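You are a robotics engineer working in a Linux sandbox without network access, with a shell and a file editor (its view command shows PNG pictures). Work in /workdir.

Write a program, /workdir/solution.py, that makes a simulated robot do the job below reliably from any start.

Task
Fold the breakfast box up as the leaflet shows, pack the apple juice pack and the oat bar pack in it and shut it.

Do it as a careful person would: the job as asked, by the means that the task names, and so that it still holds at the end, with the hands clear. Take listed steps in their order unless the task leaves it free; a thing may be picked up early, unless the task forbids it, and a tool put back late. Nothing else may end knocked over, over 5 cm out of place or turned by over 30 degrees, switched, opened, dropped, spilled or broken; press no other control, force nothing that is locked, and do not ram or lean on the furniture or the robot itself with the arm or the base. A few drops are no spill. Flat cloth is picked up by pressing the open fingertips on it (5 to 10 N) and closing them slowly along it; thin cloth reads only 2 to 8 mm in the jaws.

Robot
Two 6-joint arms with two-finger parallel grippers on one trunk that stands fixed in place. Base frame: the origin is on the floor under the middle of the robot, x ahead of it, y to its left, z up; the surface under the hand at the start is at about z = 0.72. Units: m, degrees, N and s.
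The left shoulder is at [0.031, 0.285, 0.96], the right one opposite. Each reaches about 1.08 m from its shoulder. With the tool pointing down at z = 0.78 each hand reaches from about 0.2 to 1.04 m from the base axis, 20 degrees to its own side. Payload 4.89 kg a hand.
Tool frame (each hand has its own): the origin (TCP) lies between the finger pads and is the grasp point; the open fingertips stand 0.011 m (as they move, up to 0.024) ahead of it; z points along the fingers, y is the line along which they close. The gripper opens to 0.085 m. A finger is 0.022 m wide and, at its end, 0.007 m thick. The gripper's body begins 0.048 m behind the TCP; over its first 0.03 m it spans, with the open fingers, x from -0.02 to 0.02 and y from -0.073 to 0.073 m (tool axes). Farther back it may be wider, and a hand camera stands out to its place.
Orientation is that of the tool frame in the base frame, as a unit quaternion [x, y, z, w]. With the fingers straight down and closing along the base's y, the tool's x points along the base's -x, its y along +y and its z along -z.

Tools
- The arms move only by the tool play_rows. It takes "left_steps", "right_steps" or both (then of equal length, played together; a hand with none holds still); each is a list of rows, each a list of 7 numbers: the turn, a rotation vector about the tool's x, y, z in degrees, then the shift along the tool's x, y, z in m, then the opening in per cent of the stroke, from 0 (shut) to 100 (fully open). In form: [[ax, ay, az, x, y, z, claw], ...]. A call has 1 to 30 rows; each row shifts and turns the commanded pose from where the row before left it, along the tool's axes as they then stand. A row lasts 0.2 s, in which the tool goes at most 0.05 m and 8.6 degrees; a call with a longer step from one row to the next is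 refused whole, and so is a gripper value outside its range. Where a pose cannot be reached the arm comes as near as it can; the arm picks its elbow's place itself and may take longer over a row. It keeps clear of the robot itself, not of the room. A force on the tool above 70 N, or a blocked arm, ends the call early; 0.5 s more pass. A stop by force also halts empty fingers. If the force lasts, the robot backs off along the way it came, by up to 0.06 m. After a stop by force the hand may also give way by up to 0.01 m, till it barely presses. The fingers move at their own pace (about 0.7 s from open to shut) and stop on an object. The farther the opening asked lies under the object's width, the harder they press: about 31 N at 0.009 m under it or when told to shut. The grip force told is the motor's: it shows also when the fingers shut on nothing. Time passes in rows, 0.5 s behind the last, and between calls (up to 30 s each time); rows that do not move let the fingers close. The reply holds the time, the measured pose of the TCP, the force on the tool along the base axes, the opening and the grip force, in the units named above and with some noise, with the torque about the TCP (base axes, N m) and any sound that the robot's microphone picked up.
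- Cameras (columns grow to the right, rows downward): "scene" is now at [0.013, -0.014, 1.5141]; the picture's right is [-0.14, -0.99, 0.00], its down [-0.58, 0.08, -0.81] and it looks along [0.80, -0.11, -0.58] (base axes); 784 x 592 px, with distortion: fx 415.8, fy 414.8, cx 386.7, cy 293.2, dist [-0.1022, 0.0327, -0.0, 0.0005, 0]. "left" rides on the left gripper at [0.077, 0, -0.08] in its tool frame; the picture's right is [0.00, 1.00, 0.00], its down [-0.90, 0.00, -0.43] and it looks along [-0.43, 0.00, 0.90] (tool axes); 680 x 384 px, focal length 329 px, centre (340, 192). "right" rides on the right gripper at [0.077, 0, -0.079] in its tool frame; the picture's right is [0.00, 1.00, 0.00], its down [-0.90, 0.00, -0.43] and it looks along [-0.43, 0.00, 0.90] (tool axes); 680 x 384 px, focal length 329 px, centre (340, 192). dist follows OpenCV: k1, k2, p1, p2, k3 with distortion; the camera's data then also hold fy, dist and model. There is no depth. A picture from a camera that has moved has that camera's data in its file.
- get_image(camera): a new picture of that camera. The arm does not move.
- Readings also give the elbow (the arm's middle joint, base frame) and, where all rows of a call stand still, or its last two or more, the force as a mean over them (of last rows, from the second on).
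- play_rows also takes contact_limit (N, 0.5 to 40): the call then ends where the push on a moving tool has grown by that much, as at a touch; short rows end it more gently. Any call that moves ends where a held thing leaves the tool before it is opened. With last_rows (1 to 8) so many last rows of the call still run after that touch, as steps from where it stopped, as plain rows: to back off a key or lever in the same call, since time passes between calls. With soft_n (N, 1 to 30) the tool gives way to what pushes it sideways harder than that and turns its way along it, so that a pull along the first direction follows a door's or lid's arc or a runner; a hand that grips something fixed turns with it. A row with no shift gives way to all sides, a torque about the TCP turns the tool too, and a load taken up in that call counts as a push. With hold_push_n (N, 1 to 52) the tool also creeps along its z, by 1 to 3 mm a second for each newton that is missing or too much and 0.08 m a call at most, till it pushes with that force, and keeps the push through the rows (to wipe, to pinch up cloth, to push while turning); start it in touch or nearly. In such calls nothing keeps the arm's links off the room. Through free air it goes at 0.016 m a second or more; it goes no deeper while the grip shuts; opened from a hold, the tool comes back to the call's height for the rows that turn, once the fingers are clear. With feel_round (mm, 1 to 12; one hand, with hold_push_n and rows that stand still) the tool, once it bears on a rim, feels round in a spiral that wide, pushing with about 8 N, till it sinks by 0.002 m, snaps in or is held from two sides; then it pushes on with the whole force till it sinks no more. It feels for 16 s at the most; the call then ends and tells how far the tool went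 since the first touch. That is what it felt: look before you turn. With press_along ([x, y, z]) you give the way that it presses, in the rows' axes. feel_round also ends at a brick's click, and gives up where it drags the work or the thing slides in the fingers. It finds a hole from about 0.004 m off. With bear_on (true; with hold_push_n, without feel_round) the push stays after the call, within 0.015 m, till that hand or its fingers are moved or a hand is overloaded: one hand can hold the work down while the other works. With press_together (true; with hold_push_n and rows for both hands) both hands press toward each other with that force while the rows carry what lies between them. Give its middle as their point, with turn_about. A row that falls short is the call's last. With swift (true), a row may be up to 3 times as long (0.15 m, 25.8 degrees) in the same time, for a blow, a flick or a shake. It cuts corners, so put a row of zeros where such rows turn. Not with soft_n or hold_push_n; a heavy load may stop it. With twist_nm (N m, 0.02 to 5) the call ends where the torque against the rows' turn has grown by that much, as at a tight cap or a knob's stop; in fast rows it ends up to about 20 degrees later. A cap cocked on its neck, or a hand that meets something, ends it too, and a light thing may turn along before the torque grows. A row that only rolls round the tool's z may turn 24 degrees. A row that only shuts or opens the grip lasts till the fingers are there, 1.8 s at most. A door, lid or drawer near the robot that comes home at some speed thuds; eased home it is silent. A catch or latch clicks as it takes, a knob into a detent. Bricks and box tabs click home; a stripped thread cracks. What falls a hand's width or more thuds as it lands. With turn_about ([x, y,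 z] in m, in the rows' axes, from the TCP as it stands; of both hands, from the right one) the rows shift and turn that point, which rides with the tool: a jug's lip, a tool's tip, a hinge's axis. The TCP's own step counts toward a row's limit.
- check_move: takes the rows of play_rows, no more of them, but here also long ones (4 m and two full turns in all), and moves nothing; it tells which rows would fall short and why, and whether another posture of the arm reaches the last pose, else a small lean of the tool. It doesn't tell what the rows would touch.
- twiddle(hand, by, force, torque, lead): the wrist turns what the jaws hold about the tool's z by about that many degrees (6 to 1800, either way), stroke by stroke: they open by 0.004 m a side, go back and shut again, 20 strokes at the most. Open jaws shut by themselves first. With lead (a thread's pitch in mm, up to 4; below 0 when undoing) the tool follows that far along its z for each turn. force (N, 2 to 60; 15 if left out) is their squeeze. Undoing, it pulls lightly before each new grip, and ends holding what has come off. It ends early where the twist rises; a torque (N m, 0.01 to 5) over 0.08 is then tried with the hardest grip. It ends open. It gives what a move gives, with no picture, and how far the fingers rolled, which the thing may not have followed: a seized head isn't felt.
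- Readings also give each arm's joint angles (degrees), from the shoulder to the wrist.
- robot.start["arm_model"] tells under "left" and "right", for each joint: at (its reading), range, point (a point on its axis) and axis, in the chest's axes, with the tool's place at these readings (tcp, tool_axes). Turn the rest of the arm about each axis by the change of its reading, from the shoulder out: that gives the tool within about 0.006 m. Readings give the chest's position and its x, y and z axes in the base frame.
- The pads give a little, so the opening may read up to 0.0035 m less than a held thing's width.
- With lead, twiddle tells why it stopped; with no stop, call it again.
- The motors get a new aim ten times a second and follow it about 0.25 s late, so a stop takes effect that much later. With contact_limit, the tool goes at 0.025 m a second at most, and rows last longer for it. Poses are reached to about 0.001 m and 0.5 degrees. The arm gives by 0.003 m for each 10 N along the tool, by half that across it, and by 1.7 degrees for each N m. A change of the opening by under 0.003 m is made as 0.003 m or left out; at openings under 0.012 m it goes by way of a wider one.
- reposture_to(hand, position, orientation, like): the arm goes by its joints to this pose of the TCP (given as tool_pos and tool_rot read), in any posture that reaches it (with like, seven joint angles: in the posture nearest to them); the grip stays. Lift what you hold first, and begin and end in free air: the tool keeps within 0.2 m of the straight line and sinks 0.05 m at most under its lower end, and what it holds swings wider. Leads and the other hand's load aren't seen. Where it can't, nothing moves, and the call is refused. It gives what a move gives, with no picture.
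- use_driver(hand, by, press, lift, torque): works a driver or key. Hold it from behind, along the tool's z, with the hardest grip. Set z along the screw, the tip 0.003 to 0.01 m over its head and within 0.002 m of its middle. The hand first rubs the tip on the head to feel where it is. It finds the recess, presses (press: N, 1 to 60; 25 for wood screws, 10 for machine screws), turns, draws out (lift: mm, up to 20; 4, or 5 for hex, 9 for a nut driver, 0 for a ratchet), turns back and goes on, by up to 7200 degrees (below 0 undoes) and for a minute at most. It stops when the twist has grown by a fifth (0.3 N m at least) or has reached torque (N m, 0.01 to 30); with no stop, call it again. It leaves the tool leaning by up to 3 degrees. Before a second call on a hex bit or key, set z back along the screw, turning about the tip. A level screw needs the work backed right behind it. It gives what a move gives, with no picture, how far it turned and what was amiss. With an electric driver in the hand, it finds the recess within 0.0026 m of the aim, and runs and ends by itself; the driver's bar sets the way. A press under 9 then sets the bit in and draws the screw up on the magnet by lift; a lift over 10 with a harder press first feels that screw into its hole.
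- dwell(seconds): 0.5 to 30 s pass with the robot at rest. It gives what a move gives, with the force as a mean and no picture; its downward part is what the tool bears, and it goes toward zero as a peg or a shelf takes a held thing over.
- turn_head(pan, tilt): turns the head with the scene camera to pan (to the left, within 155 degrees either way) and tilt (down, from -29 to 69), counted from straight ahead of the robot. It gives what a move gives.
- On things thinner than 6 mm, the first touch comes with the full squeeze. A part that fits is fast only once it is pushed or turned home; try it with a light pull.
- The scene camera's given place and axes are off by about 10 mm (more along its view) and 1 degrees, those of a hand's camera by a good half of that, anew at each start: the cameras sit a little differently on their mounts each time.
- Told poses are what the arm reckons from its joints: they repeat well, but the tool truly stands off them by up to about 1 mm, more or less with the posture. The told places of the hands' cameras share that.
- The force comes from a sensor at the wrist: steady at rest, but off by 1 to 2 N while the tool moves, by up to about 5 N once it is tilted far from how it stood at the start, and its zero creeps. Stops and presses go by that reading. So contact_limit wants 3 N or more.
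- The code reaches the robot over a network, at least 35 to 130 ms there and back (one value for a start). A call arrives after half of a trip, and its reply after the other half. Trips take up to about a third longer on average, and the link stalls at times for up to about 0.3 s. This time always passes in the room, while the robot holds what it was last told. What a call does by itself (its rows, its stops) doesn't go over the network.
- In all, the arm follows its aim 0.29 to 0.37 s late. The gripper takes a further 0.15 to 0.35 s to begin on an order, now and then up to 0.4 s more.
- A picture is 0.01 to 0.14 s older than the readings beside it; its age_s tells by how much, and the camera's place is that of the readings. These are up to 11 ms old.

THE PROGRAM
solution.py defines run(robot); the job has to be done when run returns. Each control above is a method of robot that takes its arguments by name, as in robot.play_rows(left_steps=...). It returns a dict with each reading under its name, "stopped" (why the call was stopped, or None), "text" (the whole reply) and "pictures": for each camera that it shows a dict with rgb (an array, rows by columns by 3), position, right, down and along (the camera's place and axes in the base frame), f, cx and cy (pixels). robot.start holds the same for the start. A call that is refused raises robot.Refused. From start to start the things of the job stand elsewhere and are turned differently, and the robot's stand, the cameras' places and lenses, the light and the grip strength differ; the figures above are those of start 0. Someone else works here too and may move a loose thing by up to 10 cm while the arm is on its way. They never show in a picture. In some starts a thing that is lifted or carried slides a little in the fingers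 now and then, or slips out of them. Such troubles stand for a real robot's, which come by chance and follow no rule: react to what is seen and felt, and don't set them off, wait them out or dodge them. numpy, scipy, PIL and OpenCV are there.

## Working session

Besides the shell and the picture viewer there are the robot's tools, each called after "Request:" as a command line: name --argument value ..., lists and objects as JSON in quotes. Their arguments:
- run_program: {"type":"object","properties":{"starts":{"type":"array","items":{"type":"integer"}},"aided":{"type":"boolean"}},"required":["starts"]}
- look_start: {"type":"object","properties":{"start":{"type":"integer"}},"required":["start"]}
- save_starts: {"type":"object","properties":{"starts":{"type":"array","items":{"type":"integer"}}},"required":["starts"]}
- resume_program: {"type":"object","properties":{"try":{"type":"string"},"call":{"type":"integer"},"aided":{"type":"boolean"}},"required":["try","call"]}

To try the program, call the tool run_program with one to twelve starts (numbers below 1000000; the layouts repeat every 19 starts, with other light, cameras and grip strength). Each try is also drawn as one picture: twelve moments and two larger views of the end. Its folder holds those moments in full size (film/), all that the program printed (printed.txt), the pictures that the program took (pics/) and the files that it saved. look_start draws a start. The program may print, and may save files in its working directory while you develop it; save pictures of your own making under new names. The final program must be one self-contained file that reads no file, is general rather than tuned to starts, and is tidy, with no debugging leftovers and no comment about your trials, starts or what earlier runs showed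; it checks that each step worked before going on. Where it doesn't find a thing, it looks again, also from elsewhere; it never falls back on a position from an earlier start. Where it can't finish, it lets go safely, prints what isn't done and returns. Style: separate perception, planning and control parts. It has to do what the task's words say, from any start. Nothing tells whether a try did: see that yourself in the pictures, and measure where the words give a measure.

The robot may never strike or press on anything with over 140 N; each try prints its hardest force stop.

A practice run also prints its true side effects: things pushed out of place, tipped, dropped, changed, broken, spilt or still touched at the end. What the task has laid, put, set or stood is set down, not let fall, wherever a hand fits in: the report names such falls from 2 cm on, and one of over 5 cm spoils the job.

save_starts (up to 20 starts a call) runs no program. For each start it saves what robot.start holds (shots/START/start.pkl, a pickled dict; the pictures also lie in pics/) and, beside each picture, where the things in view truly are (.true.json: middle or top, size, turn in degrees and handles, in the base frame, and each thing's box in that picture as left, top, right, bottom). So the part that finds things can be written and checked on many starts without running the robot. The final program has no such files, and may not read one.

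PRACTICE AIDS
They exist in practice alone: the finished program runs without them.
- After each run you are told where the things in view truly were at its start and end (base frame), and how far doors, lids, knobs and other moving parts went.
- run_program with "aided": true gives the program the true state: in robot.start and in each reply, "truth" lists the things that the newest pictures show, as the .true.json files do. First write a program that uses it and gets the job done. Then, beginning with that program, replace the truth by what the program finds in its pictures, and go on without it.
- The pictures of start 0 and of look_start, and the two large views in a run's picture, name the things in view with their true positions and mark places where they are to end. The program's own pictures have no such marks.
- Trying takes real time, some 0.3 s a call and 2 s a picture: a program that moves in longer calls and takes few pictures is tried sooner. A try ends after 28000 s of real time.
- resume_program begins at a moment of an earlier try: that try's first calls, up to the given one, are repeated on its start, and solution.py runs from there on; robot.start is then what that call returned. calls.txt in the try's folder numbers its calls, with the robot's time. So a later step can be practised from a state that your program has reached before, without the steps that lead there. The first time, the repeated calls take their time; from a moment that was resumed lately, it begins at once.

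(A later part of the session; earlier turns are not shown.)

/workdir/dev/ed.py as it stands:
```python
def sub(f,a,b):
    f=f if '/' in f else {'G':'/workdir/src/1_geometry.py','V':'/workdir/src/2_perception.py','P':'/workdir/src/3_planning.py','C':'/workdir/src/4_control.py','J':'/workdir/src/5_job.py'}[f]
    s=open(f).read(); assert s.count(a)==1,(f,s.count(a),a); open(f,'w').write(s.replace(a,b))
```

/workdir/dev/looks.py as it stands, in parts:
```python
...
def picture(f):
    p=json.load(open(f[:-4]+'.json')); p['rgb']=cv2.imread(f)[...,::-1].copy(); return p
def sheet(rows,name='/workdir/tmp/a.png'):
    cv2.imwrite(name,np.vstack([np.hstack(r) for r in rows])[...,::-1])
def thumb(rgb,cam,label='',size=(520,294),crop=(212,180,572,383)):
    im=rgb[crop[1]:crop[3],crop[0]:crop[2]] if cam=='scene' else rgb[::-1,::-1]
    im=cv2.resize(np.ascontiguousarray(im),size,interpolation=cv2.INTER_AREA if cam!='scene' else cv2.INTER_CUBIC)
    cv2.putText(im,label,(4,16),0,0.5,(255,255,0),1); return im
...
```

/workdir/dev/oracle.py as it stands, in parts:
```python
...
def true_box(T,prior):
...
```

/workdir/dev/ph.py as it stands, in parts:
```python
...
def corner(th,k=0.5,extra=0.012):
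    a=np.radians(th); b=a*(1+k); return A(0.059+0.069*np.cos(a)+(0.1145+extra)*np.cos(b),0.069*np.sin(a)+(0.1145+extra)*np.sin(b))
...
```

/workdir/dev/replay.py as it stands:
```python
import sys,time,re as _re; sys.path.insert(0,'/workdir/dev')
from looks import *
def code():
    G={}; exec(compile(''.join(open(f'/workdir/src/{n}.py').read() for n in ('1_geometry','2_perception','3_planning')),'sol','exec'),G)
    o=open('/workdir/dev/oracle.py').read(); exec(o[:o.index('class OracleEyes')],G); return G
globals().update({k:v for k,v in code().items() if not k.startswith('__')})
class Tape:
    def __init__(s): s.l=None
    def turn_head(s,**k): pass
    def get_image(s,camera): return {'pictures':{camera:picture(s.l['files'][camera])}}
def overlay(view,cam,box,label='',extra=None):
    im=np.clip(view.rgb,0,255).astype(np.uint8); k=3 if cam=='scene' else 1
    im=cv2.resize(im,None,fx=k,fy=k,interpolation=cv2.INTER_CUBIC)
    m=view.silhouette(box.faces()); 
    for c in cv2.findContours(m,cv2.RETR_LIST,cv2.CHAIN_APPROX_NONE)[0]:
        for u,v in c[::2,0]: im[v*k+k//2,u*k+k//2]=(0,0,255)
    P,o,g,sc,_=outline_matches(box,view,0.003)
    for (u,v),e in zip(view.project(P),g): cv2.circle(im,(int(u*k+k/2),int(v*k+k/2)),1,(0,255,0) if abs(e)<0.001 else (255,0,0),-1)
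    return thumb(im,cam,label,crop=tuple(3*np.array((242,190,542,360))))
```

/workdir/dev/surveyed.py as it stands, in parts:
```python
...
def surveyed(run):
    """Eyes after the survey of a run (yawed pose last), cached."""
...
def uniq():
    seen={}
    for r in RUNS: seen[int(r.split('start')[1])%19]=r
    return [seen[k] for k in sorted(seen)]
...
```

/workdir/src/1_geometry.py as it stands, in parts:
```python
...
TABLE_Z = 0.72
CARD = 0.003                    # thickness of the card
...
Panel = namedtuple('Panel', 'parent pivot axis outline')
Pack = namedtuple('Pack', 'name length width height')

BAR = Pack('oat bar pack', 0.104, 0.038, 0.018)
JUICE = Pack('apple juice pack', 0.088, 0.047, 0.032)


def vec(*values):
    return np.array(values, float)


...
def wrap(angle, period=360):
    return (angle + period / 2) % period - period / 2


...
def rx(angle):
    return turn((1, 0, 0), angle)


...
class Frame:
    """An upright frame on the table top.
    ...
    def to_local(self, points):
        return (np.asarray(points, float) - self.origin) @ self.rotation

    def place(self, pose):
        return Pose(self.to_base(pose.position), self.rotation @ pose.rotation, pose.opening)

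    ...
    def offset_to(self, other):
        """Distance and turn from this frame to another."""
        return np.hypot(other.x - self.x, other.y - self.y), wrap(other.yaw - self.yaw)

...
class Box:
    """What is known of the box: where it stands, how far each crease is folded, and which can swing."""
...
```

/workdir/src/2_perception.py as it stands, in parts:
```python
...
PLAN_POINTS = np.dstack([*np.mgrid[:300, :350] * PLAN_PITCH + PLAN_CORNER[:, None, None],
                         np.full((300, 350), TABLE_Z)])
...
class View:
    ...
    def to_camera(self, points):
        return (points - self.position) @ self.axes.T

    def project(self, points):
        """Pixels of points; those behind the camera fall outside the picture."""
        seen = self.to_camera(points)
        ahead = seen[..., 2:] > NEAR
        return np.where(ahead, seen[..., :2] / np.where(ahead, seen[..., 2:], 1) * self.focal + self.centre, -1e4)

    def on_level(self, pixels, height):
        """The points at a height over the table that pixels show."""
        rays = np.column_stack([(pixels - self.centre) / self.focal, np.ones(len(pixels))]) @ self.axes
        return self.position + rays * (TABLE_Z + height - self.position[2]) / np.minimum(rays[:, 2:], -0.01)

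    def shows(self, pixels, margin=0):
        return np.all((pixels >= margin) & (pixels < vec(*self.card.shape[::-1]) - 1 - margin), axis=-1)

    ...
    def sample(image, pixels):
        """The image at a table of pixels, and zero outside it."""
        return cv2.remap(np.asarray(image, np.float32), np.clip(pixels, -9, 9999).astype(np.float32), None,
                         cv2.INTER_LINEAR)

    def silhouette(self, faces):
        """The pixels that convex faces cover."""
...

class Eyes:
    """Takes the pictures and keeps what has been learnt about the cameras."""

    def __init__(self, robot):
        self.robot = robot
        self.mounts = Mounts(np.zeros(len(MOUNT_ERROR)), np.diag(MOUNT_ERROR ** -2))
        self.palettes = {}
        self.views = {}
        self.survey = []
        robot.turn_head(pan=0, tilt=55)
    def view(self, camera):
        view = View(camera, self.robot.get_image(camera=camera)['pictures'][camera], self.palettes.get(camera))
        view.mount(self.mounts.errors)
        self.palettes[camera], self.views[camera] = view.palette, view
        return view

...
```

View /workdir/tmp/a.png

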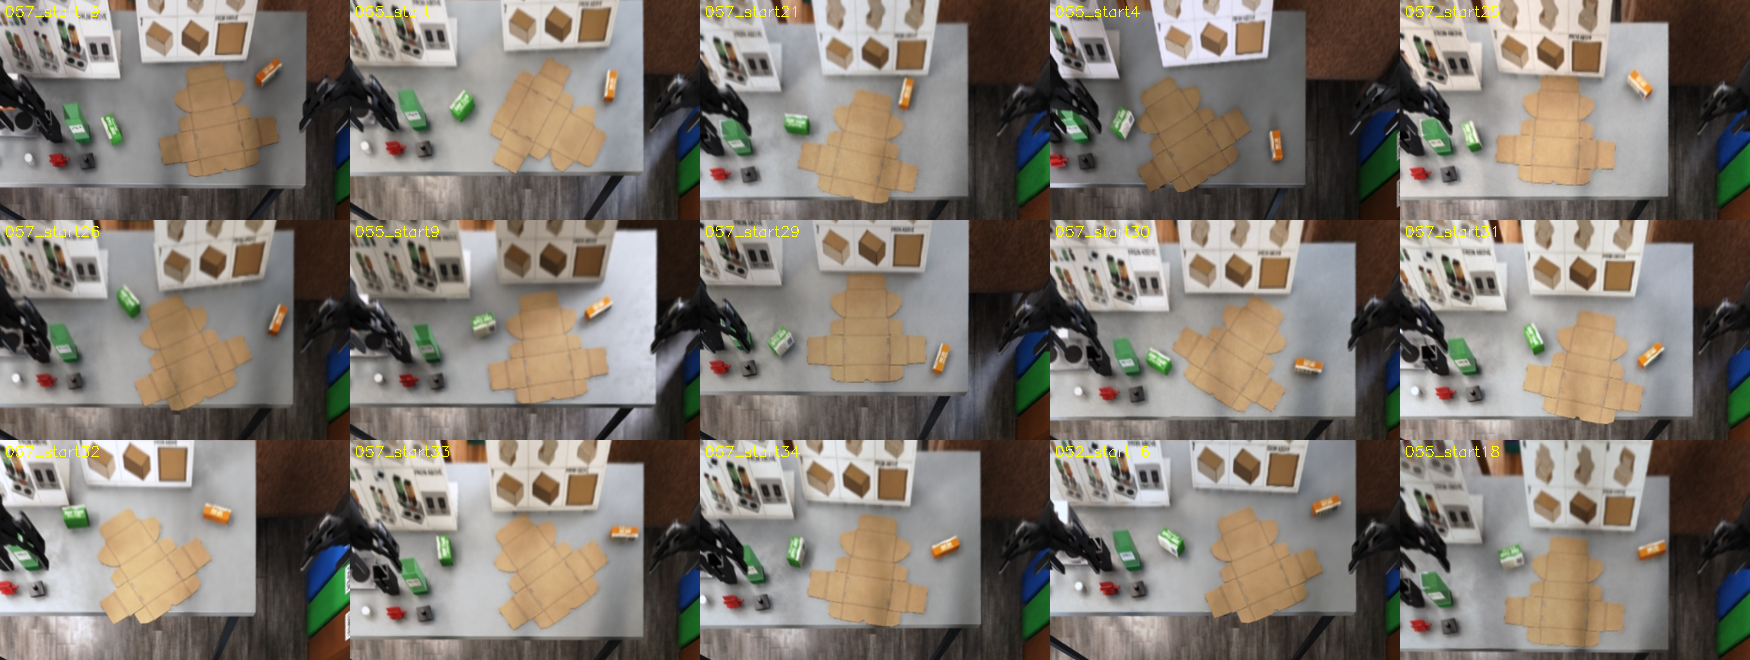

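```bash
cd /workdir/dev && python3 - <<'E'
from ed import sub
sub('G','''Pack = namedtuple('Pack', 'name length width height')

BAR = Pack('oat bar pack', 0.104, 0.038, 0.018)
JUICE = Pack('apple juice pack', 0.088, 0.047, 0.032)
''','''Pack = namedtuple('Pack', 'name length width height hues saturation')

BAR = Pack('oat bar pack', 0.104, 0.038, 0.018, (10, 42), 0.6)
JUICE = Pack('apple juice pack', 0.088, 0.047, 0.032, (80, 123), 0.35)
''')
open('/workdir/src/1_geometry.py','a').write('''

class Lying:
    """A pack at a place, flat or rolled on to one of its narrow sides."""

    def __init__(self, pack, frame, roll=0, level=0.0):
        self.pack, self.frame, self.roll, self.level = pack, frame, roll, level
        self.width, self.height = (pack.height, pack.width) if roll else (pack.width, pack.height)

    def at(self, frame):
        return Lying(self.pack, frame, self.roll, self.level)

    def to_base(self, points):
        """Takes points of a cube from -1 to 1 to the pack."""
        half = vec(self.pack.length, self.pack.width, self.pack.height) / 2
        return self.frame.to_base(points * half @ rx(self.roll).T + (0, 0, self.level + self.height / 2))
''')
sub('V','''class Eyes:
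''','''def table_clutter(view, edge, faces):
    """The points of the table's plan that show neither its bare top nor the given faces."""
    pixels = view.project(PLAN_POINTS)
    known = cv2.dilate(view.sample(view.silhouette(faces), pixels), np.ones((7, 7))) > 0
    shade = np.log(view.sample(view.value, pixels) + 20)
    smooth = cv2.morphologyEx(shade, cv2.MORPH_GRADIENT, np.ones((3, 3))) < 0.09
    inward = edge.to_local(PLAN_POINTS)[..., 1] > 0
    free = inward & (known | smooth & (view.sample(view.saturation, pixels) < 0.22))
    _, labels = cv2.connectedComponents(cv2.morphologyEx(free.astype(np.uint8), cv2.MORPH_OPEN, np.ones((3, 3))), None, 4)
    bare = np.isin(labels, labels[known & inward]) & free
    count, labels, stats, _ = cv2.connectedComponentsWithStats((~bare).astype(np.uint8))
    shadows = np.isin(labels, np.flatnonzero(stats[:, cv2.CC_STAT_AREA] < 60))
    return PLAN_POINTS[~bare & ~shadows & inward]


# ---- The packs: their coloured faces are fitted to blobs of their colour

CUBE_FACES = np.array([np.roll(np.array([(1, -1, -1), (1, 1, -1), (1, 1, 1), (1, -1, 1)])[::way] * (way, 1, 1), axis, 1)
                       for way in (1, -1) for axis in range(3)], float)
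COLOURED_FACES = np.delete(CUBE_FACES, 1, axis=0)       # one long side is cream
COLOURED_FACES[[1, 4], :, 1] = np.minimum(COLOURED_FACES[[1, 4], :, 1], 0.6)    # and so is a band beside it


class Blob:
    """A patch of a pack's colour, as it falls on a level plane."""

    SIZE = 180
    PITCH = 0.001

    def __init__(self, view, mask, middle):
        self.eye, self.middle = view.position, middle
        offsets = (np.mgrid[:self.SIZE, :self.SIZE][::-1] - self.SIZE / 2) * self.PITCH
        pixels = view.project(middle + np.dstack([*offsets, np.zeros_like(offsets[0])]))
        self.mask = view.sample(mask, pixels) > 0.5
        self.seen = self.mask | view.shows(pixels) & (view.sample(view.value, pixels) > 55)
        self.area = np.count_nonzero(self.mask)

    def cast(self, lying):
        """The coloured faces of a pack that the camera would see, on the plane."""
        faces = lying.to_base(COLOURED_FACES)
        normals = np.cross(faces[:, 1] - faces[:, 0], faces[:, 2] - faces[:, 1])
        rays = faces[np.sum(normals * (self.eye - faces[:, 0]), axis=1) > 0] - self.eye
        points = self.eye + rays * (self.middle[2] - self.eye[2]) / rays[..., 2:] - self.middle
        image = np.zeros(self.mask.shape, np.uint8)
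        for corners in points[..., :2] / self.PITCH + self.SIZE / 2:
            cv2.fillConvexPoly(image, np.round(corners * 16).astype(np.int32), 1, shift=4)
        return image > 0

    def overlap(self, lying):
        """Intersection over union; what is hidden counts a little."""
        image = self.cast(lying)
        shared, seen = np.count_nonzero(image & self.mask), np.count_nonzero(image & self.seen)
        return shared / (0.75 * seen + 0.25 * np.count_nonzero(image) + self.area - shared + 1)

    def centred(self, lying):
        """The pack shifted so that it covers the middle of the blob."""
        (_, _), shift = (0, 0), vec(0, 0)
        for image, sign in ((self.mask, 1), (self.cast(lying), -1)):
            moments = cv2.moments(image.astype(np.uint8), True)
            shift += sign * vec(moments['m10'], moments['m01']) / max(moments['m00'], 1) * self.PITCH
        return lying.at(Frame(*(lying.frame.origin[:2] + shift), lying.frame.yaw))

    def climb(self, lying):
        """The overlap and the pack at the best place nearby."""
        best = self.overlap(lying)
        for step in (0.004, 0.002, 0.001):
            improved = True
            while improved:
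                improved = False
                for x, y, swing in np.vstack([np.eye(3), -np.eye(3)]) * (step, step, step * 1200):
                    moved = lying.frame.moved(x, y)
                    trial = lying.at(Frame(moved.x, moved.y, moved.yaw + swing))
                    overlap = self.overlap(trial)
                    if overlap > best:
                        best, lying, improved = overlap, trial, True
        return best, lying


def pack_blobs(view, pack, level):
    """The blobs of a pack's colour and size over the table, with the lettering filled in."""
    mask = ((view.hue > pack.hues[0]) & (view.hue < pack.hues[1]) & (view.saturation > pack.saturation)
            & (view.value > 40)).astype(np.uint8)
    metre = view.focal[0] / (1.2 * (view.position[2] - TABLE_Z - level - pack.height))
    size = 2 * int(0.003 * metre) + 1
    count, labels, stats, middles = cv2.connectedComponentsWithStats(
        cv2.morphologyEx(mask, cv2.MORPH_CLOSE, np.ones((size, size))))
    for label, middle in enumerate(view.on_level(middles[1:], level + pack.height), 1):
        if stats[label, cv2.CC_STAT_AREA] > 25 and 0.3 < middle[0] < 1.1 and abs(middle[1]) < 0.65:
            hull = cv2.convexHull(cv2.findNonZero(((labels == label) & (mask > 0)).astype(np.uint8)))
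            blob = Blob(view, cv2.fillConvexPoly(np.zeros_like(mask), hull, 1), middle)
            if 0.25 < blob.area * Blob.PITCH ** 2 / (pack.length * pack.width) < 2.5:
                yield blob


def fit_pack(view, pack, level=0.0, rolls=(0, 90, -90)):
    """How well a pack fits in a view at best, and how it lies then; its underside is at a given level."""
    found = [(0.0, None)]
    for blob in pack_blobs(view, pack, level):
        for roll in rolls:
            guesses = [blob.centred(Lying(pack, Frame(*blob.middle[:2], yaw), roll, level))
                       for yaw in range(0, 360, 15)]
            for guess in sorted(guesses, key=blob.overlap)[-3:]:
                overlap, lying = blob.climb(guess)
                found.append((overlap - (0.08 if roll else 0), lying))
    if DEBUG: DEBUG[:] = [found]
    return max(found, key=lambda item: item[0])

DEBUG = [1]


class Eyes:
''')
E
cat > ev_pack.py <<'E'
from surveyed import *
ims=[]; kinds=os.environ.get('K','scene left right').split(); lim=float(os.environ.get('LIM',0)); errs={}
def draw(v,ly,t,label):
    c=v.project(vec(*t['centre'])); r=0.085*v.focal[0]/v.to_camera(vec(*t['centre']))[2]; k=100/r
    im=cv2.warpAffine(np.clip(v.rgb,0,255).astype(np.uint8),np.array([[k,0,100-k*c[0]],[0,k,100-k*c[1]]]),(200,200))
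    if ly:
        for f in ly.to_base(COLOURED_FACES): cv2.polylines(im,[((v.project(f)-c)*k+100).astype(np.int32)],True,(0,0,255))
    cv2.putText(im,label,(2,12),0,0.4,(255,255,0),1); return im
for r in (sys.argv[1:] or uniq()):
    L,T,E,box=surveyed(r)
    for i,l in enumerate(L):
        if l['kind']!='pack' or l['cams'][0] not in kinds: continue
        T.l=l; cam=l['cams'][0]; v=E.view(cam)
        for pack in (BAR,JUICE):
            t=l['truth'].get(pack.name)
            if (cam!='scene' and pack.name!=l['pack']) or not t or (pack.name!=l['pack'] and i>5): continue
            t0=time.time(); q,ly=fit_pack(v,pack); tf=Frame(*t['centre'][:2],t['yaw'])
            e=np.r_[tf.to_local(ly.frame.origin)[:2]*1e3,wrap(ly.frame.yaw-tf.yaw,180)] if ly else np.full(3,99.)
            other=max([a for a,b in DEBUG[0] if b is None or b.frame.offset_to(tf)[0]>0.04])
            errs.setdefault((cam=='scene',pack.name[:3]),[]).append([*e,q,other,time.time()-t0])
            if abs(e).max()>lim or ly.roll or q<0.7 or other>q-0.1:
                ims.append(draw(v,ly,t,f'{r[4:]} {i} q{q:.2f} o{other:.2f} r{ly and ly.roll}')); cv2.putText(ims[-1],str(e.round(1)),(2,194),0,0.4,(255,255,0),1)
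np.set_printoptions(suppress=True,linewidth=200)
for k,e in errs.items(): e=np.array(e); print(k,len(e),'mean',e.mean(0).round(2),'min',e.min(0).round(2),'max',e.max(0).round(2))
ims=ims[:32]; ims+=[np.zeros((200,200,3),np.uint8)]*(-len(ims)%8)
if ims: sheet([ims[i:i+8] for i in range(0,len(ims),8)])
E
LIM=4 python3 ev_pack.py
```

```text
(True, 'oat') 21 mean [-5.22  5.09 23.34  0.6   0.37  0.18] min [-524.78 -383.5   -28.6     0.      0.      0.01] max [250.72 188.83  99.     0.93   0.81   0.43]
(True, 'app') 26 mean [ 34.03 -32.43  32.07   0.69   0.36   0.14] min [-595.47 -578.63  -42.2     0.      0.      0.01] max [646.7  916.2   99.     0.89   0.85   0.31]
(False, 'oat') 30 mean [ 0.32  3.01 -0.01  0.91  0.14  0.11] min [-3.54 -2.53 -2.2   0.83  0.    0.07] max [5.74 9.1  4.   0.95 0.79 0.32]
(False, 'app') 26 mean [-0.38 -0.59  1.52  0.9   0.22  0.11] min [-3.05 -2.77 -3.8   0.84  0.    0.07] max [2.79 8.96 5.4  0.92 0.75 0.36]
```

View /workdir/tmp/a.png

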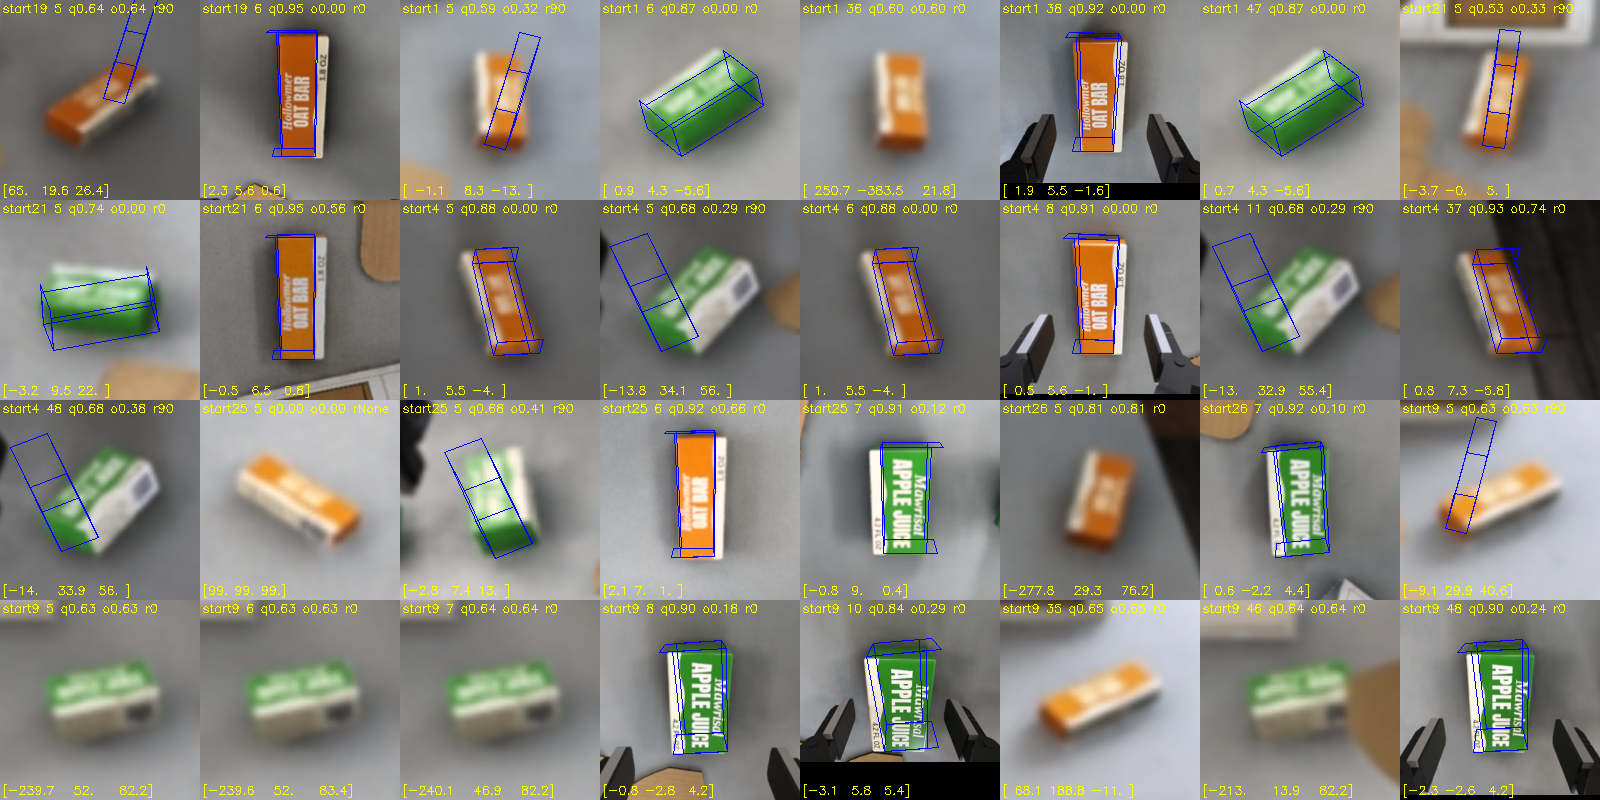

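```bash
cd /workdir/dev && python3 - <<'E'
from surveyed import *
np.set_printoptions(suppress=True,linewidth=200)
for r in uniq():
    L,T,E,box=surveyed(r); T.l=L[0]; v=E.view('scene'); out=[]
    for n in ('apple juice pack','green hopper','oat bar pack'):
        t=L[0]['truth'].get(n) or E.K[n]; s=t['size']; ly=Lying(Pack(n,*s,0,0),Frame(*t['centre'][:2],t['yaw']))
        m=v.silhouette(ly.to_base(CUBE_FACES))>0; c=m&(v.saturation>(0.3 if 'oat' in n else 0.18))&(v.value>50)
        if c.sum()<5: out.append('-'); continue
        out.append(f"{n[:3]} {c.sum():4d}/{m.sum():4d} h{np.percentile(v.hue[c],[5,25,50,75,95]).round().astype(int)} s{(np.percentile(v.saturation[c],[25,50,90])*100).round().astype(int)}")
    print(r[4:].ljust(8),*out,round(float(v.palette.card_warmth),2))
E
```

```text
start19  app  607/ 841 h[104 106 109 113 114] s[33 44 62] gre 1209/1582 h[123 128 130 131 139] s[32 38 48] oat  420/ 582 h[21 24 25 27 29] s[50 61 90] 0.42
start1   app  848/1023 h[102 105 110 114 116] s[32 48 67] gre 1316/1709 h[123 127 128 131 135] s[30 38 48] oat  402/ 610 h[21 28 31 32 35] s[42 58 84] 0.37
start21  app  484/ 664 h[108 110 112 113 115] s[29 43 65] gre  863/1170 h[125 127 129 130 135] s[33 39 45] oat  304/ 366 h[23 28 30 32 35] s[44 55 83] 0.38
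start4   app  484/ 926 h[ 99 104 106 111 115] s[25 33 58] gre  976/1651 h[123 126 134 136 138] s[33 38 60] oat  563/ 735 h[24 26 26 27 28] s[51 65 92] 0.43
start25  app  367/ 635 h[ 91  96 103 112 114] s[21 29 64] gre  937/1239 h[115 124 126 131 135] s[35 39 50] oat  248/ 452 h[24 31 33 34 36] s[38 48 80] 0.38
start26  app  407/ 502 h[101 105 108 110 113] s[29 41 65] gre  754/1013 h[123 126 127 129 133] s[31 40 49] oat  306/ 380 h[21 24 26 28 29] s[48 58 88] 0.42
start9   app  414/ 653 h[ 41  44  98 102 108] s[22 25 36] gre  826/1143 h[113 120 123 127 133] s[29 39 51] oat  235/ 480 h[22 31 33 34 35] s[36 53 81] 0.37
start29  app  467/1072 h[ 97 100 102 104 107] s[23 28 41] gre  356/1739 h[119 127 131 136 224] s[24 29 46] oat  574/ 766 h[25 32 34 35 36] s[44 63 84] 0.36
start30  app  573/ 727 h[102 106 108 112 115] s[30 41 65] gre  875/1139 h[126 128 130 132 136] s[31 39 49] oat  315/ 600 h[27 28 30 31 32] s[41 51 85] 0.38
start31  app  461/ 606 h[102 104 106 108 110] s[29 39 68] gre  971/1281 h[113 119 122 127 131] s[31 38 46] oat  333/ 570 h[25 30 33 36 41] s[45 63 87] 0.37
start32  app  558/ 697 h[101 105 109 114 115] s[32 50 65] gre  548/1462 h[120 125 128 130 133] s[29 35 54] oat  423/ 551 h[24 26 30 33 39] s[51 71 86] 0.35
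start33  app  434/ 628 h[ 99 103 105 109 112] s[29 38 65] gre  964/1286 h[106 118 121 128 134] s[30 38 47] oat  278/ 559 h[25 29 30 32 34] s[37 48 80] 0.38
start34  app  406/ 721 h[104 107 109 111 113] s[27 33 64] gre  755/1381 h[123 126 128 131 134] s[32 40 52] oat  451/ 562 h[22 26 30 33 38] s[50 72 89] 0.4
start16  app  410/ 822 h[104 106 108 112 117] s[27 35 62] gre 1013/1371 h[122 130 133 137 141] s[30 43 56] oat  321/ 537 h[23 27 28 30 32] s[43 55 86] 0.41
start18  app  301/ 622 h[ 40 103 107 109 115] s[20 26 39] gre  943/1342 h[113 117 122 125 129] s[32 39 46] oat  373/ 493 h[22 25 29 32 36] s[49 71 88] 0.39
```

```bash
cd /workdir/dev && python3 - <<'E'
from ed import sub
sub('G',"(10, 42), 0.6)","(10, 42), 0.3)")
sub('G',"(80, 123), 0.35)","(75, 119), 0.17)")
s=open('/workdir/src/2_perception.py').read()
a=s.index('CUBE_FACES = '); b=s.index('class Eyes:')
s=s[:a]+'''def build_print():
    """The coloured faces of a pack and its cream bands, on a cube from -1 to 1; the side at +Y is cream."""
    def face(axis, way, y_range=(-1, 1)):
        corners = np.roll(np.array([(way, -1, -1), (way, 1, -1), (way, 1, 1), (way, -1, 1)], float)[::way], axis, 1)
        corners[:, 1] = np.clip(corners[:, 1], *y_range)
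        return corners

    return (np.array([face(0, 1), face(0, -1), face(1, -1), face(2, 1, (-1, 0.68)), face(2, -1, (-1, 0.68))]),
            np.array([face(2, way, (0.68, 1)) for way in (1, -1)]))


COLOURED_FACES, CREAM_BANDS = build_print()


class Blob:
    """A patch of a pack's colour, as it falls on a level plane."""

    SIZE = 180
    PITCH = 0.001

    def __init__(self, view, mask, hidden, middle):
        self.eye, self.middle = view.position, middle
        offsets = (np.mgrid[:self.SIZE, :self.SIZE][::-1] - self.SIZE / 2) * self.PITCH
        pixels = view.project(middle + np.dstack([*offsets, np.zeros_like(offsets[0])]))
        value, saturation = view.sample(view.value, pixels), view.sample(view.saturation, pixels)
        self.mask = view.sample(mask, pixels) > 0.5
        self.area = np.count_nonzero(self.mask)
        self.seen = self.mask | (value > 45) & (view.sample(hidden, pixels) == 0)
        distance = cv2.distanceTransform((~self.mask).astype(np.uint8), cv2.DIST_L2, 3) * self.PITCH
        around = self.seen & (distance > 0.006) & (distance < 0.03)
        self.crowding = np.count_nonzero(around & (saturation > 0.22)) / (np.count_nonzero(around) + 1)
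        ground = np.median(value[around]) if around.any() else 255
        self.light = np.clip((value / ground - 1) / 0.25, 0, 1) * (saturation < 0.25)

    def cast(self, lying, faces):
        """Those of a pack's faces that the camera would see, on the plane."""
        faces = lying.to_base(faces)
        normals = np.cross(faces[:, 1] - faces[:, 0], faces[:, 2] - faces[:, 1])
        rays = faces[np.sum(normals * (self.eye - faces[:, 0]), axis=1) > 0] - self.eye
        points = self.eye + rays * (self.middle[2] - self.eye[2]) / rays[..., 2:] - self.middle
        image = np.zeros(self.mask.shape, np.uint8)
        for corners in points[..., :2] / self.PITCH + self.SIZE / 2:
            cv2.fillConvexPoly(image, np.round(corners * 16).astype(np.int32), 1, shift=4)
        return image > 0

    def merit(self, lying):
        """The overlap of the coloured faces with the blob, with a little more for a light band."""
        image, band = self.cast(lying, COLOURED_FACES), self.cast(lying, CREAM_BANDS)
        shared, seen = np.count_nonzero(image & self.mask), np.count_nonzero(image & self.seen)
        overlap = shared / (0.6 * seen + 0.4 * np.count_nonzero(image) + self.area - shared + 1)
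        return overlap + 0.12 * self.light[band].sum() / (np.count_nonzero(band) + 50) - 0.6 * self.crowding

    def centred(self, lying):
        """The pack shifted so that it covers the middle of the blob."""
        def middle(image):
            moments = cv2.moments(image.astype(np.uint8), True)
            return vec(moments['m10'], moments['m01']) / max(moments['m00'], 1) * self.PITCH

        shift = middle(self.mask) - middle(self.cast(lying, COLOURED_FACES))
        return lying.at(Frame(*(lying.frame.origin[:2] + shift), lying.frame.yaw))

    def climb(self, lying):
        """The merit of the best place nearby, and the pack at that place."""
        best = self.merit(lying)
        for step in (0.004, 0.002, 0.001):
            improved = True
            while improved:
                improved = False
                for x, y, swing in np.vstack([np.eye(3), -np.eye(3)]) * (step, step, step * 1200):
                    moved = lying.frame.moved(x, y)
                    trial = lying.at(Frame(moved.x, moved.y, moved.yaw + swing))
                    merit = self.merit(trial)
                    if merit > best:
                        best, lying, improved = merit, trial, True
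        return best, lying


def pack_blobs(view, pack, box, level):
    """The blobs of a pack's colour and size over the table, with the lettering filled in."""
    metre = view.focal[0] / (1.2 * (view.position[2] - TABLE_Z - level - pack.height))
    kernel = np.ones((2 * int(0.003 * metre) + 1,) * 2)
    hidden = cv2.dilate(view.silhouette(box.faces()), kernel) & (view.saturation < 0.7)
    mask = ((view.hue > pack.hues[0]) & (view.hue < pack.hues[1]) & (view.saturation > pack.saturation)
            & (view.value > 40) & ~(view.card & (hidden > 0))).astype(np.uint8)
    _, labels, stats, middles = cv2.connectedComponentsWithStats(cv2.morphologyEx(mask, cv2.MORPH_CLOSE, kernel))
    for label, middle in enumerate(view.on_level(middles[1:], level + pack.height), 1):
        if stats[label, cv2.CC_STAT_AREA] > 60 and 0.3 < middle[0] < 1.1 and abs(middle[1]) < 0.6:
            own = (labels == label) & (mask > 0)
            if np.percentile(view.saturation[own], 95) > 2.2 * pack.saturation:
                hull = cv2.fillConvexPoly(np.zeros_like(mask), cv2.convexHull(cv2.findNonZero(own.astype(np.uint8))), 1)
                blob = Blob(view, hull, hidden, middle)
                if 0.3 < blob.area * Blob.PITCH ** 2 / (pack.length * pack.width) < 2.5:
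                    yield blob


def fit_pack(view, pack, box, level=0.0, rolls=(0, 90, -90)):
    """How well a pack fits in a view at best, and how it lies then; its underside is at a given level."""
    found = [(0.0, None)]
    for blob in pack_blobs(view, pack, box, level):
        for roll in rolls:
            guesses = [blob.centred(Lying(pack, Frame(*blob.middle[:2], yaw), roll, level))
                       for yaw in range(0, 360, 15)]
            for half in (guesses[:12], guesses[12:]):
                merit, lying = blob.climb(max(half, key=blob.merit))
                found.append((merit - (0.12 if roll else 0), lying))
    if DEBUG: DEBUG[:] = [found]
    return max(found, key=lambda item: item[0])

DEBUG = [1]


'''+s[b:]
open('/workdir/src/2_perception.py','w').write(s)
sub('/workdir/dev/ev_pack.py',"        if l['kind']!='pack' or","        if l['kind'] in('blank','locate'): box=true_box(l['truth'],Box(Frame(*l['prior'][:3]),l['prior'][3]) if i else None)\n        if l['kind']!='pack' or")
sub('/workdir/dev/ev_pack.py',"fit_pack(v,pack)","fit_pack(v,pack,box)")
sub('/workdir/dev/ev_pack.py',"abs(e).max()>lim or","abs(e).max()>lim*(2.5 if cam=='scene' else 1) or")
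E
LIM=3 python3 ev_pack.py
```

```text
(True, 'oat') 21 mean [-0.3   1.82  1.37  0.92  0.02  0.14] min [-3.75 -3.94 -4.6   0.83  0.    0.08] max [2.75 9.14 8.6  1.01 0.48 0.27]
(True, 'app') 26 mean [0.3  0.48 0.88 0.96 0.18 0.19] min [-2.99 -2.61 -3.8   0.86  0.    0.08] max [3.38 4.57 8.   1.06 0.71 0.45]
(False, 'oat') 30 mean [-0.07 -0.43 -0.45  1.01  0.    0.13] min [-2.13 -3.11 -2.4   0.96  0.    0.07] max [3.32 2.28 2.2  1.05 0.   0.17]
(False, 'app') 26 mean [0.06 0.18 0.96 1.01 0.03 0.14] min [-1.94 -1.33 -2.6   0.96  0.    0.07] max [2.3  2.9  3.   1.04 0.61 0.35]
```

View /workdir/tmp/a.png

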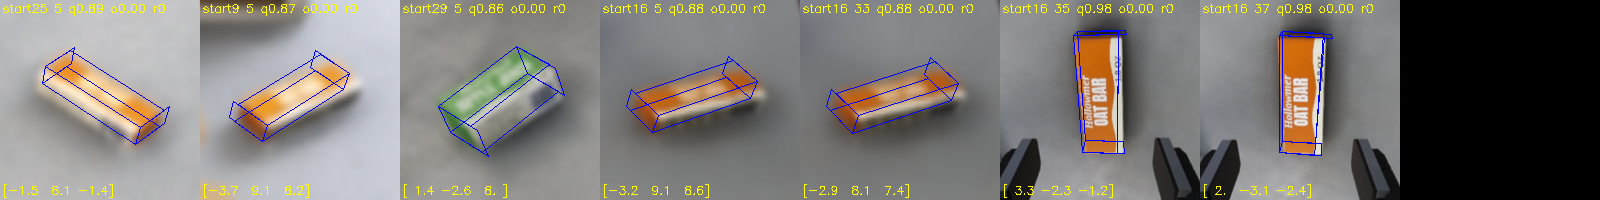

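```bash
cd /workdir/dev && cat > ev_in.py <<'E'
from surveyed import *
ims=[]
for r in sys.argv[1:]:
    L,T,E,box=surveyed(r)
    for i,l in enumerate(L):
        if l['kind']!='locate': continue
        box=true_box(l['truth'],Box(Frame(*l['prior'][:3]),l['prior'][3]))
        if l['caller'][1] not in ('put_in_box','pack_bar'): continue
        T.l=l
        for pack,cam in ((BAR,'right'),(JUICE,'left')):
            t=l['truth'].get(pack.name)
            if not t or abs(box.frame.to_local(t['centre'])).max()>0.06 or np.linalg.norm(box.frame.to_local(l['hands'][cam][0]))>0.2: continue
            v=E.view(cam); q,ly=fit_pack(v,pack,box,CARD); tf=Frame(*t['centre'][:2],t['yaw'])
            e=np.r_[tf.to_local(ly.frame.origin)[:2]*1e3,wrap(ly.frame.yaw-tf.yaw,180)] if ly else np.full(3,99.)
            im=np.clip(v.rgb,0,255).astype(np.uint8)
            if ly:
                for f in ly.to_base(COLOURED_FACES): cv2.polylines(im,[v.project(f).astype(np.int32)],True,(0,0,255))
            ims.append(thumb(im,cam,f'{r[4:]} {i} q{q:.2f} {e.round(0)} {(box.frame.to_local(t["centre"])*1e3).round()}',size=(440,248)))
ims+=[np.zeros_like(ims[0])]*(-len(ims)%4); sheet([ims[i:i+4] for i in range(0,len(ims),4)])
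E
python3 ev_in.py 055_start1 055_start4 055_start9 055_start18
```

```text
(no output)
```

View /workdir/tmp/a.png

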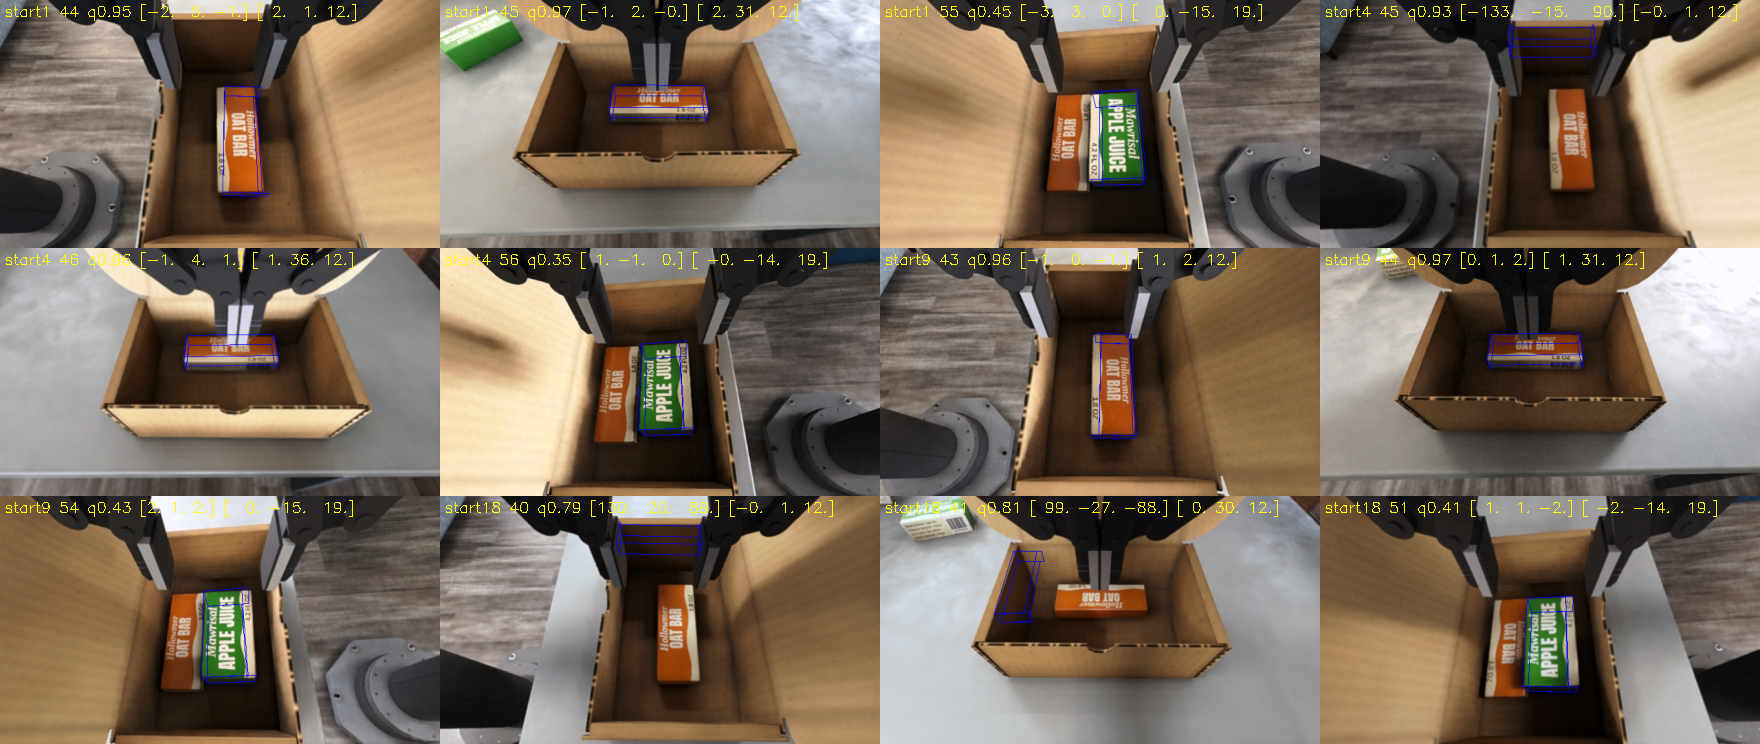

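```bash
cd /workdir/dev && python3 - <<'E'
from ed import sub
sub('V','''    hidden = cv2.dilate(view.silhouette(box.faces()), kernel) & (view.saturation < 0.7)
    mask = ((view.hue > pack.hues[0]) & (view.hue < pack.hues[1]) & (view.saturation > pack.saturation)
            & (view.value > 40) & ~(view.card & (hidden > 0))).astype(np.uint8)
''','''    hidden = cv2.dilate(view.silhouette(box.faces()), kernel)
    card = (hidden > 0) & (view.hue < 60) & ((view.rgb[..., 1] > 0.54 * view.rgb[..., 0]) | (view.value < 80))
    mask = ((view.hue > pack.hues[0]) & (view.hue < pack.hues[1]) & (view.saturation > pack.saturation)
            & (view.value > 40) & ~card).astype(np.uint8)
''')
sub('V','''class Eyes:
''','''def lettering(view, lying):
    """The part of a view that shows the print on a pack's top, and its corner in the picture."""
    top = lying.frame.to_base(vec((-1, -1, 0), (1, -1, 0), (1, 1, 0), (-1, 1, 0))
                              * (0.36 * lying.pack.length, 0.4 * lying.width, 0) + (0, 0, lying.height))
    pixels = np.clip(view.project(top), 0, vec(*view.card.shape[::-1]) - 1)
    (left, up), (right, down) = pixels.min(axis=0).astype(int), pixels.max(axis=0).astype(int) + 1
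    return print_contrast(view)[up:down, left:right], vec(left, up)


def print_contrast(view):
    blue = np.log(view.rgb[..., 2] + 30)
    return cv2.GaussianBlur(blue, (0, 0), 1.5) - cv2.GaussianBlur(blue, (0, 0), 9)


def likeness(view, patch, corner):
    """How well a patch of an earlier view shows again near the same corner, from 0 to 1."""
    scores = cv2.matchTemplate(print_contrast(view), patch, cv2.TM_CCOEFF_NORMED)
    left, up = corner.astype(int)
    return scores[max(0, up - 70):up + 71, max(0, left - 15):left + 16].max()


class Eyes:
''')
E
python3 ev_in.py 055_start1 055_start4 055_start9 055_start18; LIM=3 python3 - <<'E'
from surveyed import *
for r in ('055_start1','055_start4','055_start9','055_start18','052_start16'):
    L,T,E,box=surveyed(r); out=[]
    for i,l in enumerate(L):
        if l['kind']=='pack' and l['cams']!=['scene'] and L[i+1]['kind']=='held':
            cam=l['cams'][0]; T.l=l; t=l['truth'][l['pack']]; pack=BAR if 'oat' in l['pack'] else JUICE
            T.l=L[i+1]; t=T.l['truth'][l['pack']]; ly=Lying(pack,Frame(*t['centre'][:2],t['yaw'])); v=E.view(cam); v.position=v.position-(0,0,t['centre'][2]-TABLE_Z-pack.height/2); ref=lettering(v,ly)
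            o=[]
            for j in (i-2,i-1,i,i+2,i+3,i+4,i+5):
                if cam in L[j]['files']: T.l=L[j]; o.append(f'{j-i}:{likeness(E.view(cam),*ref):.2f}')
            print(r,l['pack'][:3],*o)
E
```

```text
055_start1 oat -2:0.32 -1:0.39 0:0.97 2:1.00 3:0.86 4:0.86 5:0.26
055_start1 app -2:0.29 -1:0.28 0:0.98 2:0.99 3:0.97 4:0.97 5:0.21
055_start4 oat -2:0.49 -1:0.44 0:0.99 3:0.20 4:0.22 5:0.20
055_start4 oat -2:0.48 -1:0.46 0:0.98 2:1.00 3:0.96 4:0.96 5:0.34
055_start4 app -2:0.30 -1:0.28 0:0.99 2:1.00 3:0.98 4:0.98 5:0.22
055_start9 app -2:0.32 -1:0.29 0:0.96 2:0.24 3:0.24 4:0.15 5:0.09
055_start9 oat -2:0.39 -1:0.42 0:0.98 2:1.00 3:0.94 4:0.94 5:0.10
055_start9 app -2:0.32 -1:0.29 0:0.99 2:1.00 3:0.97 4:0.97 5:0.21
055_start18 oat -2:0.42 -1:0.46 0:0.97 2:1.00 3:0.92 4:0.92 5:0.23
055_start18 app -2:0.32 -1:0.28 0:0.98 2:1.00 3:0.99 4:0.99 5:0.25Traceback (most recent call last):
  File "<stdin>", line 5, in <module>
IndexError: list index out of range
```

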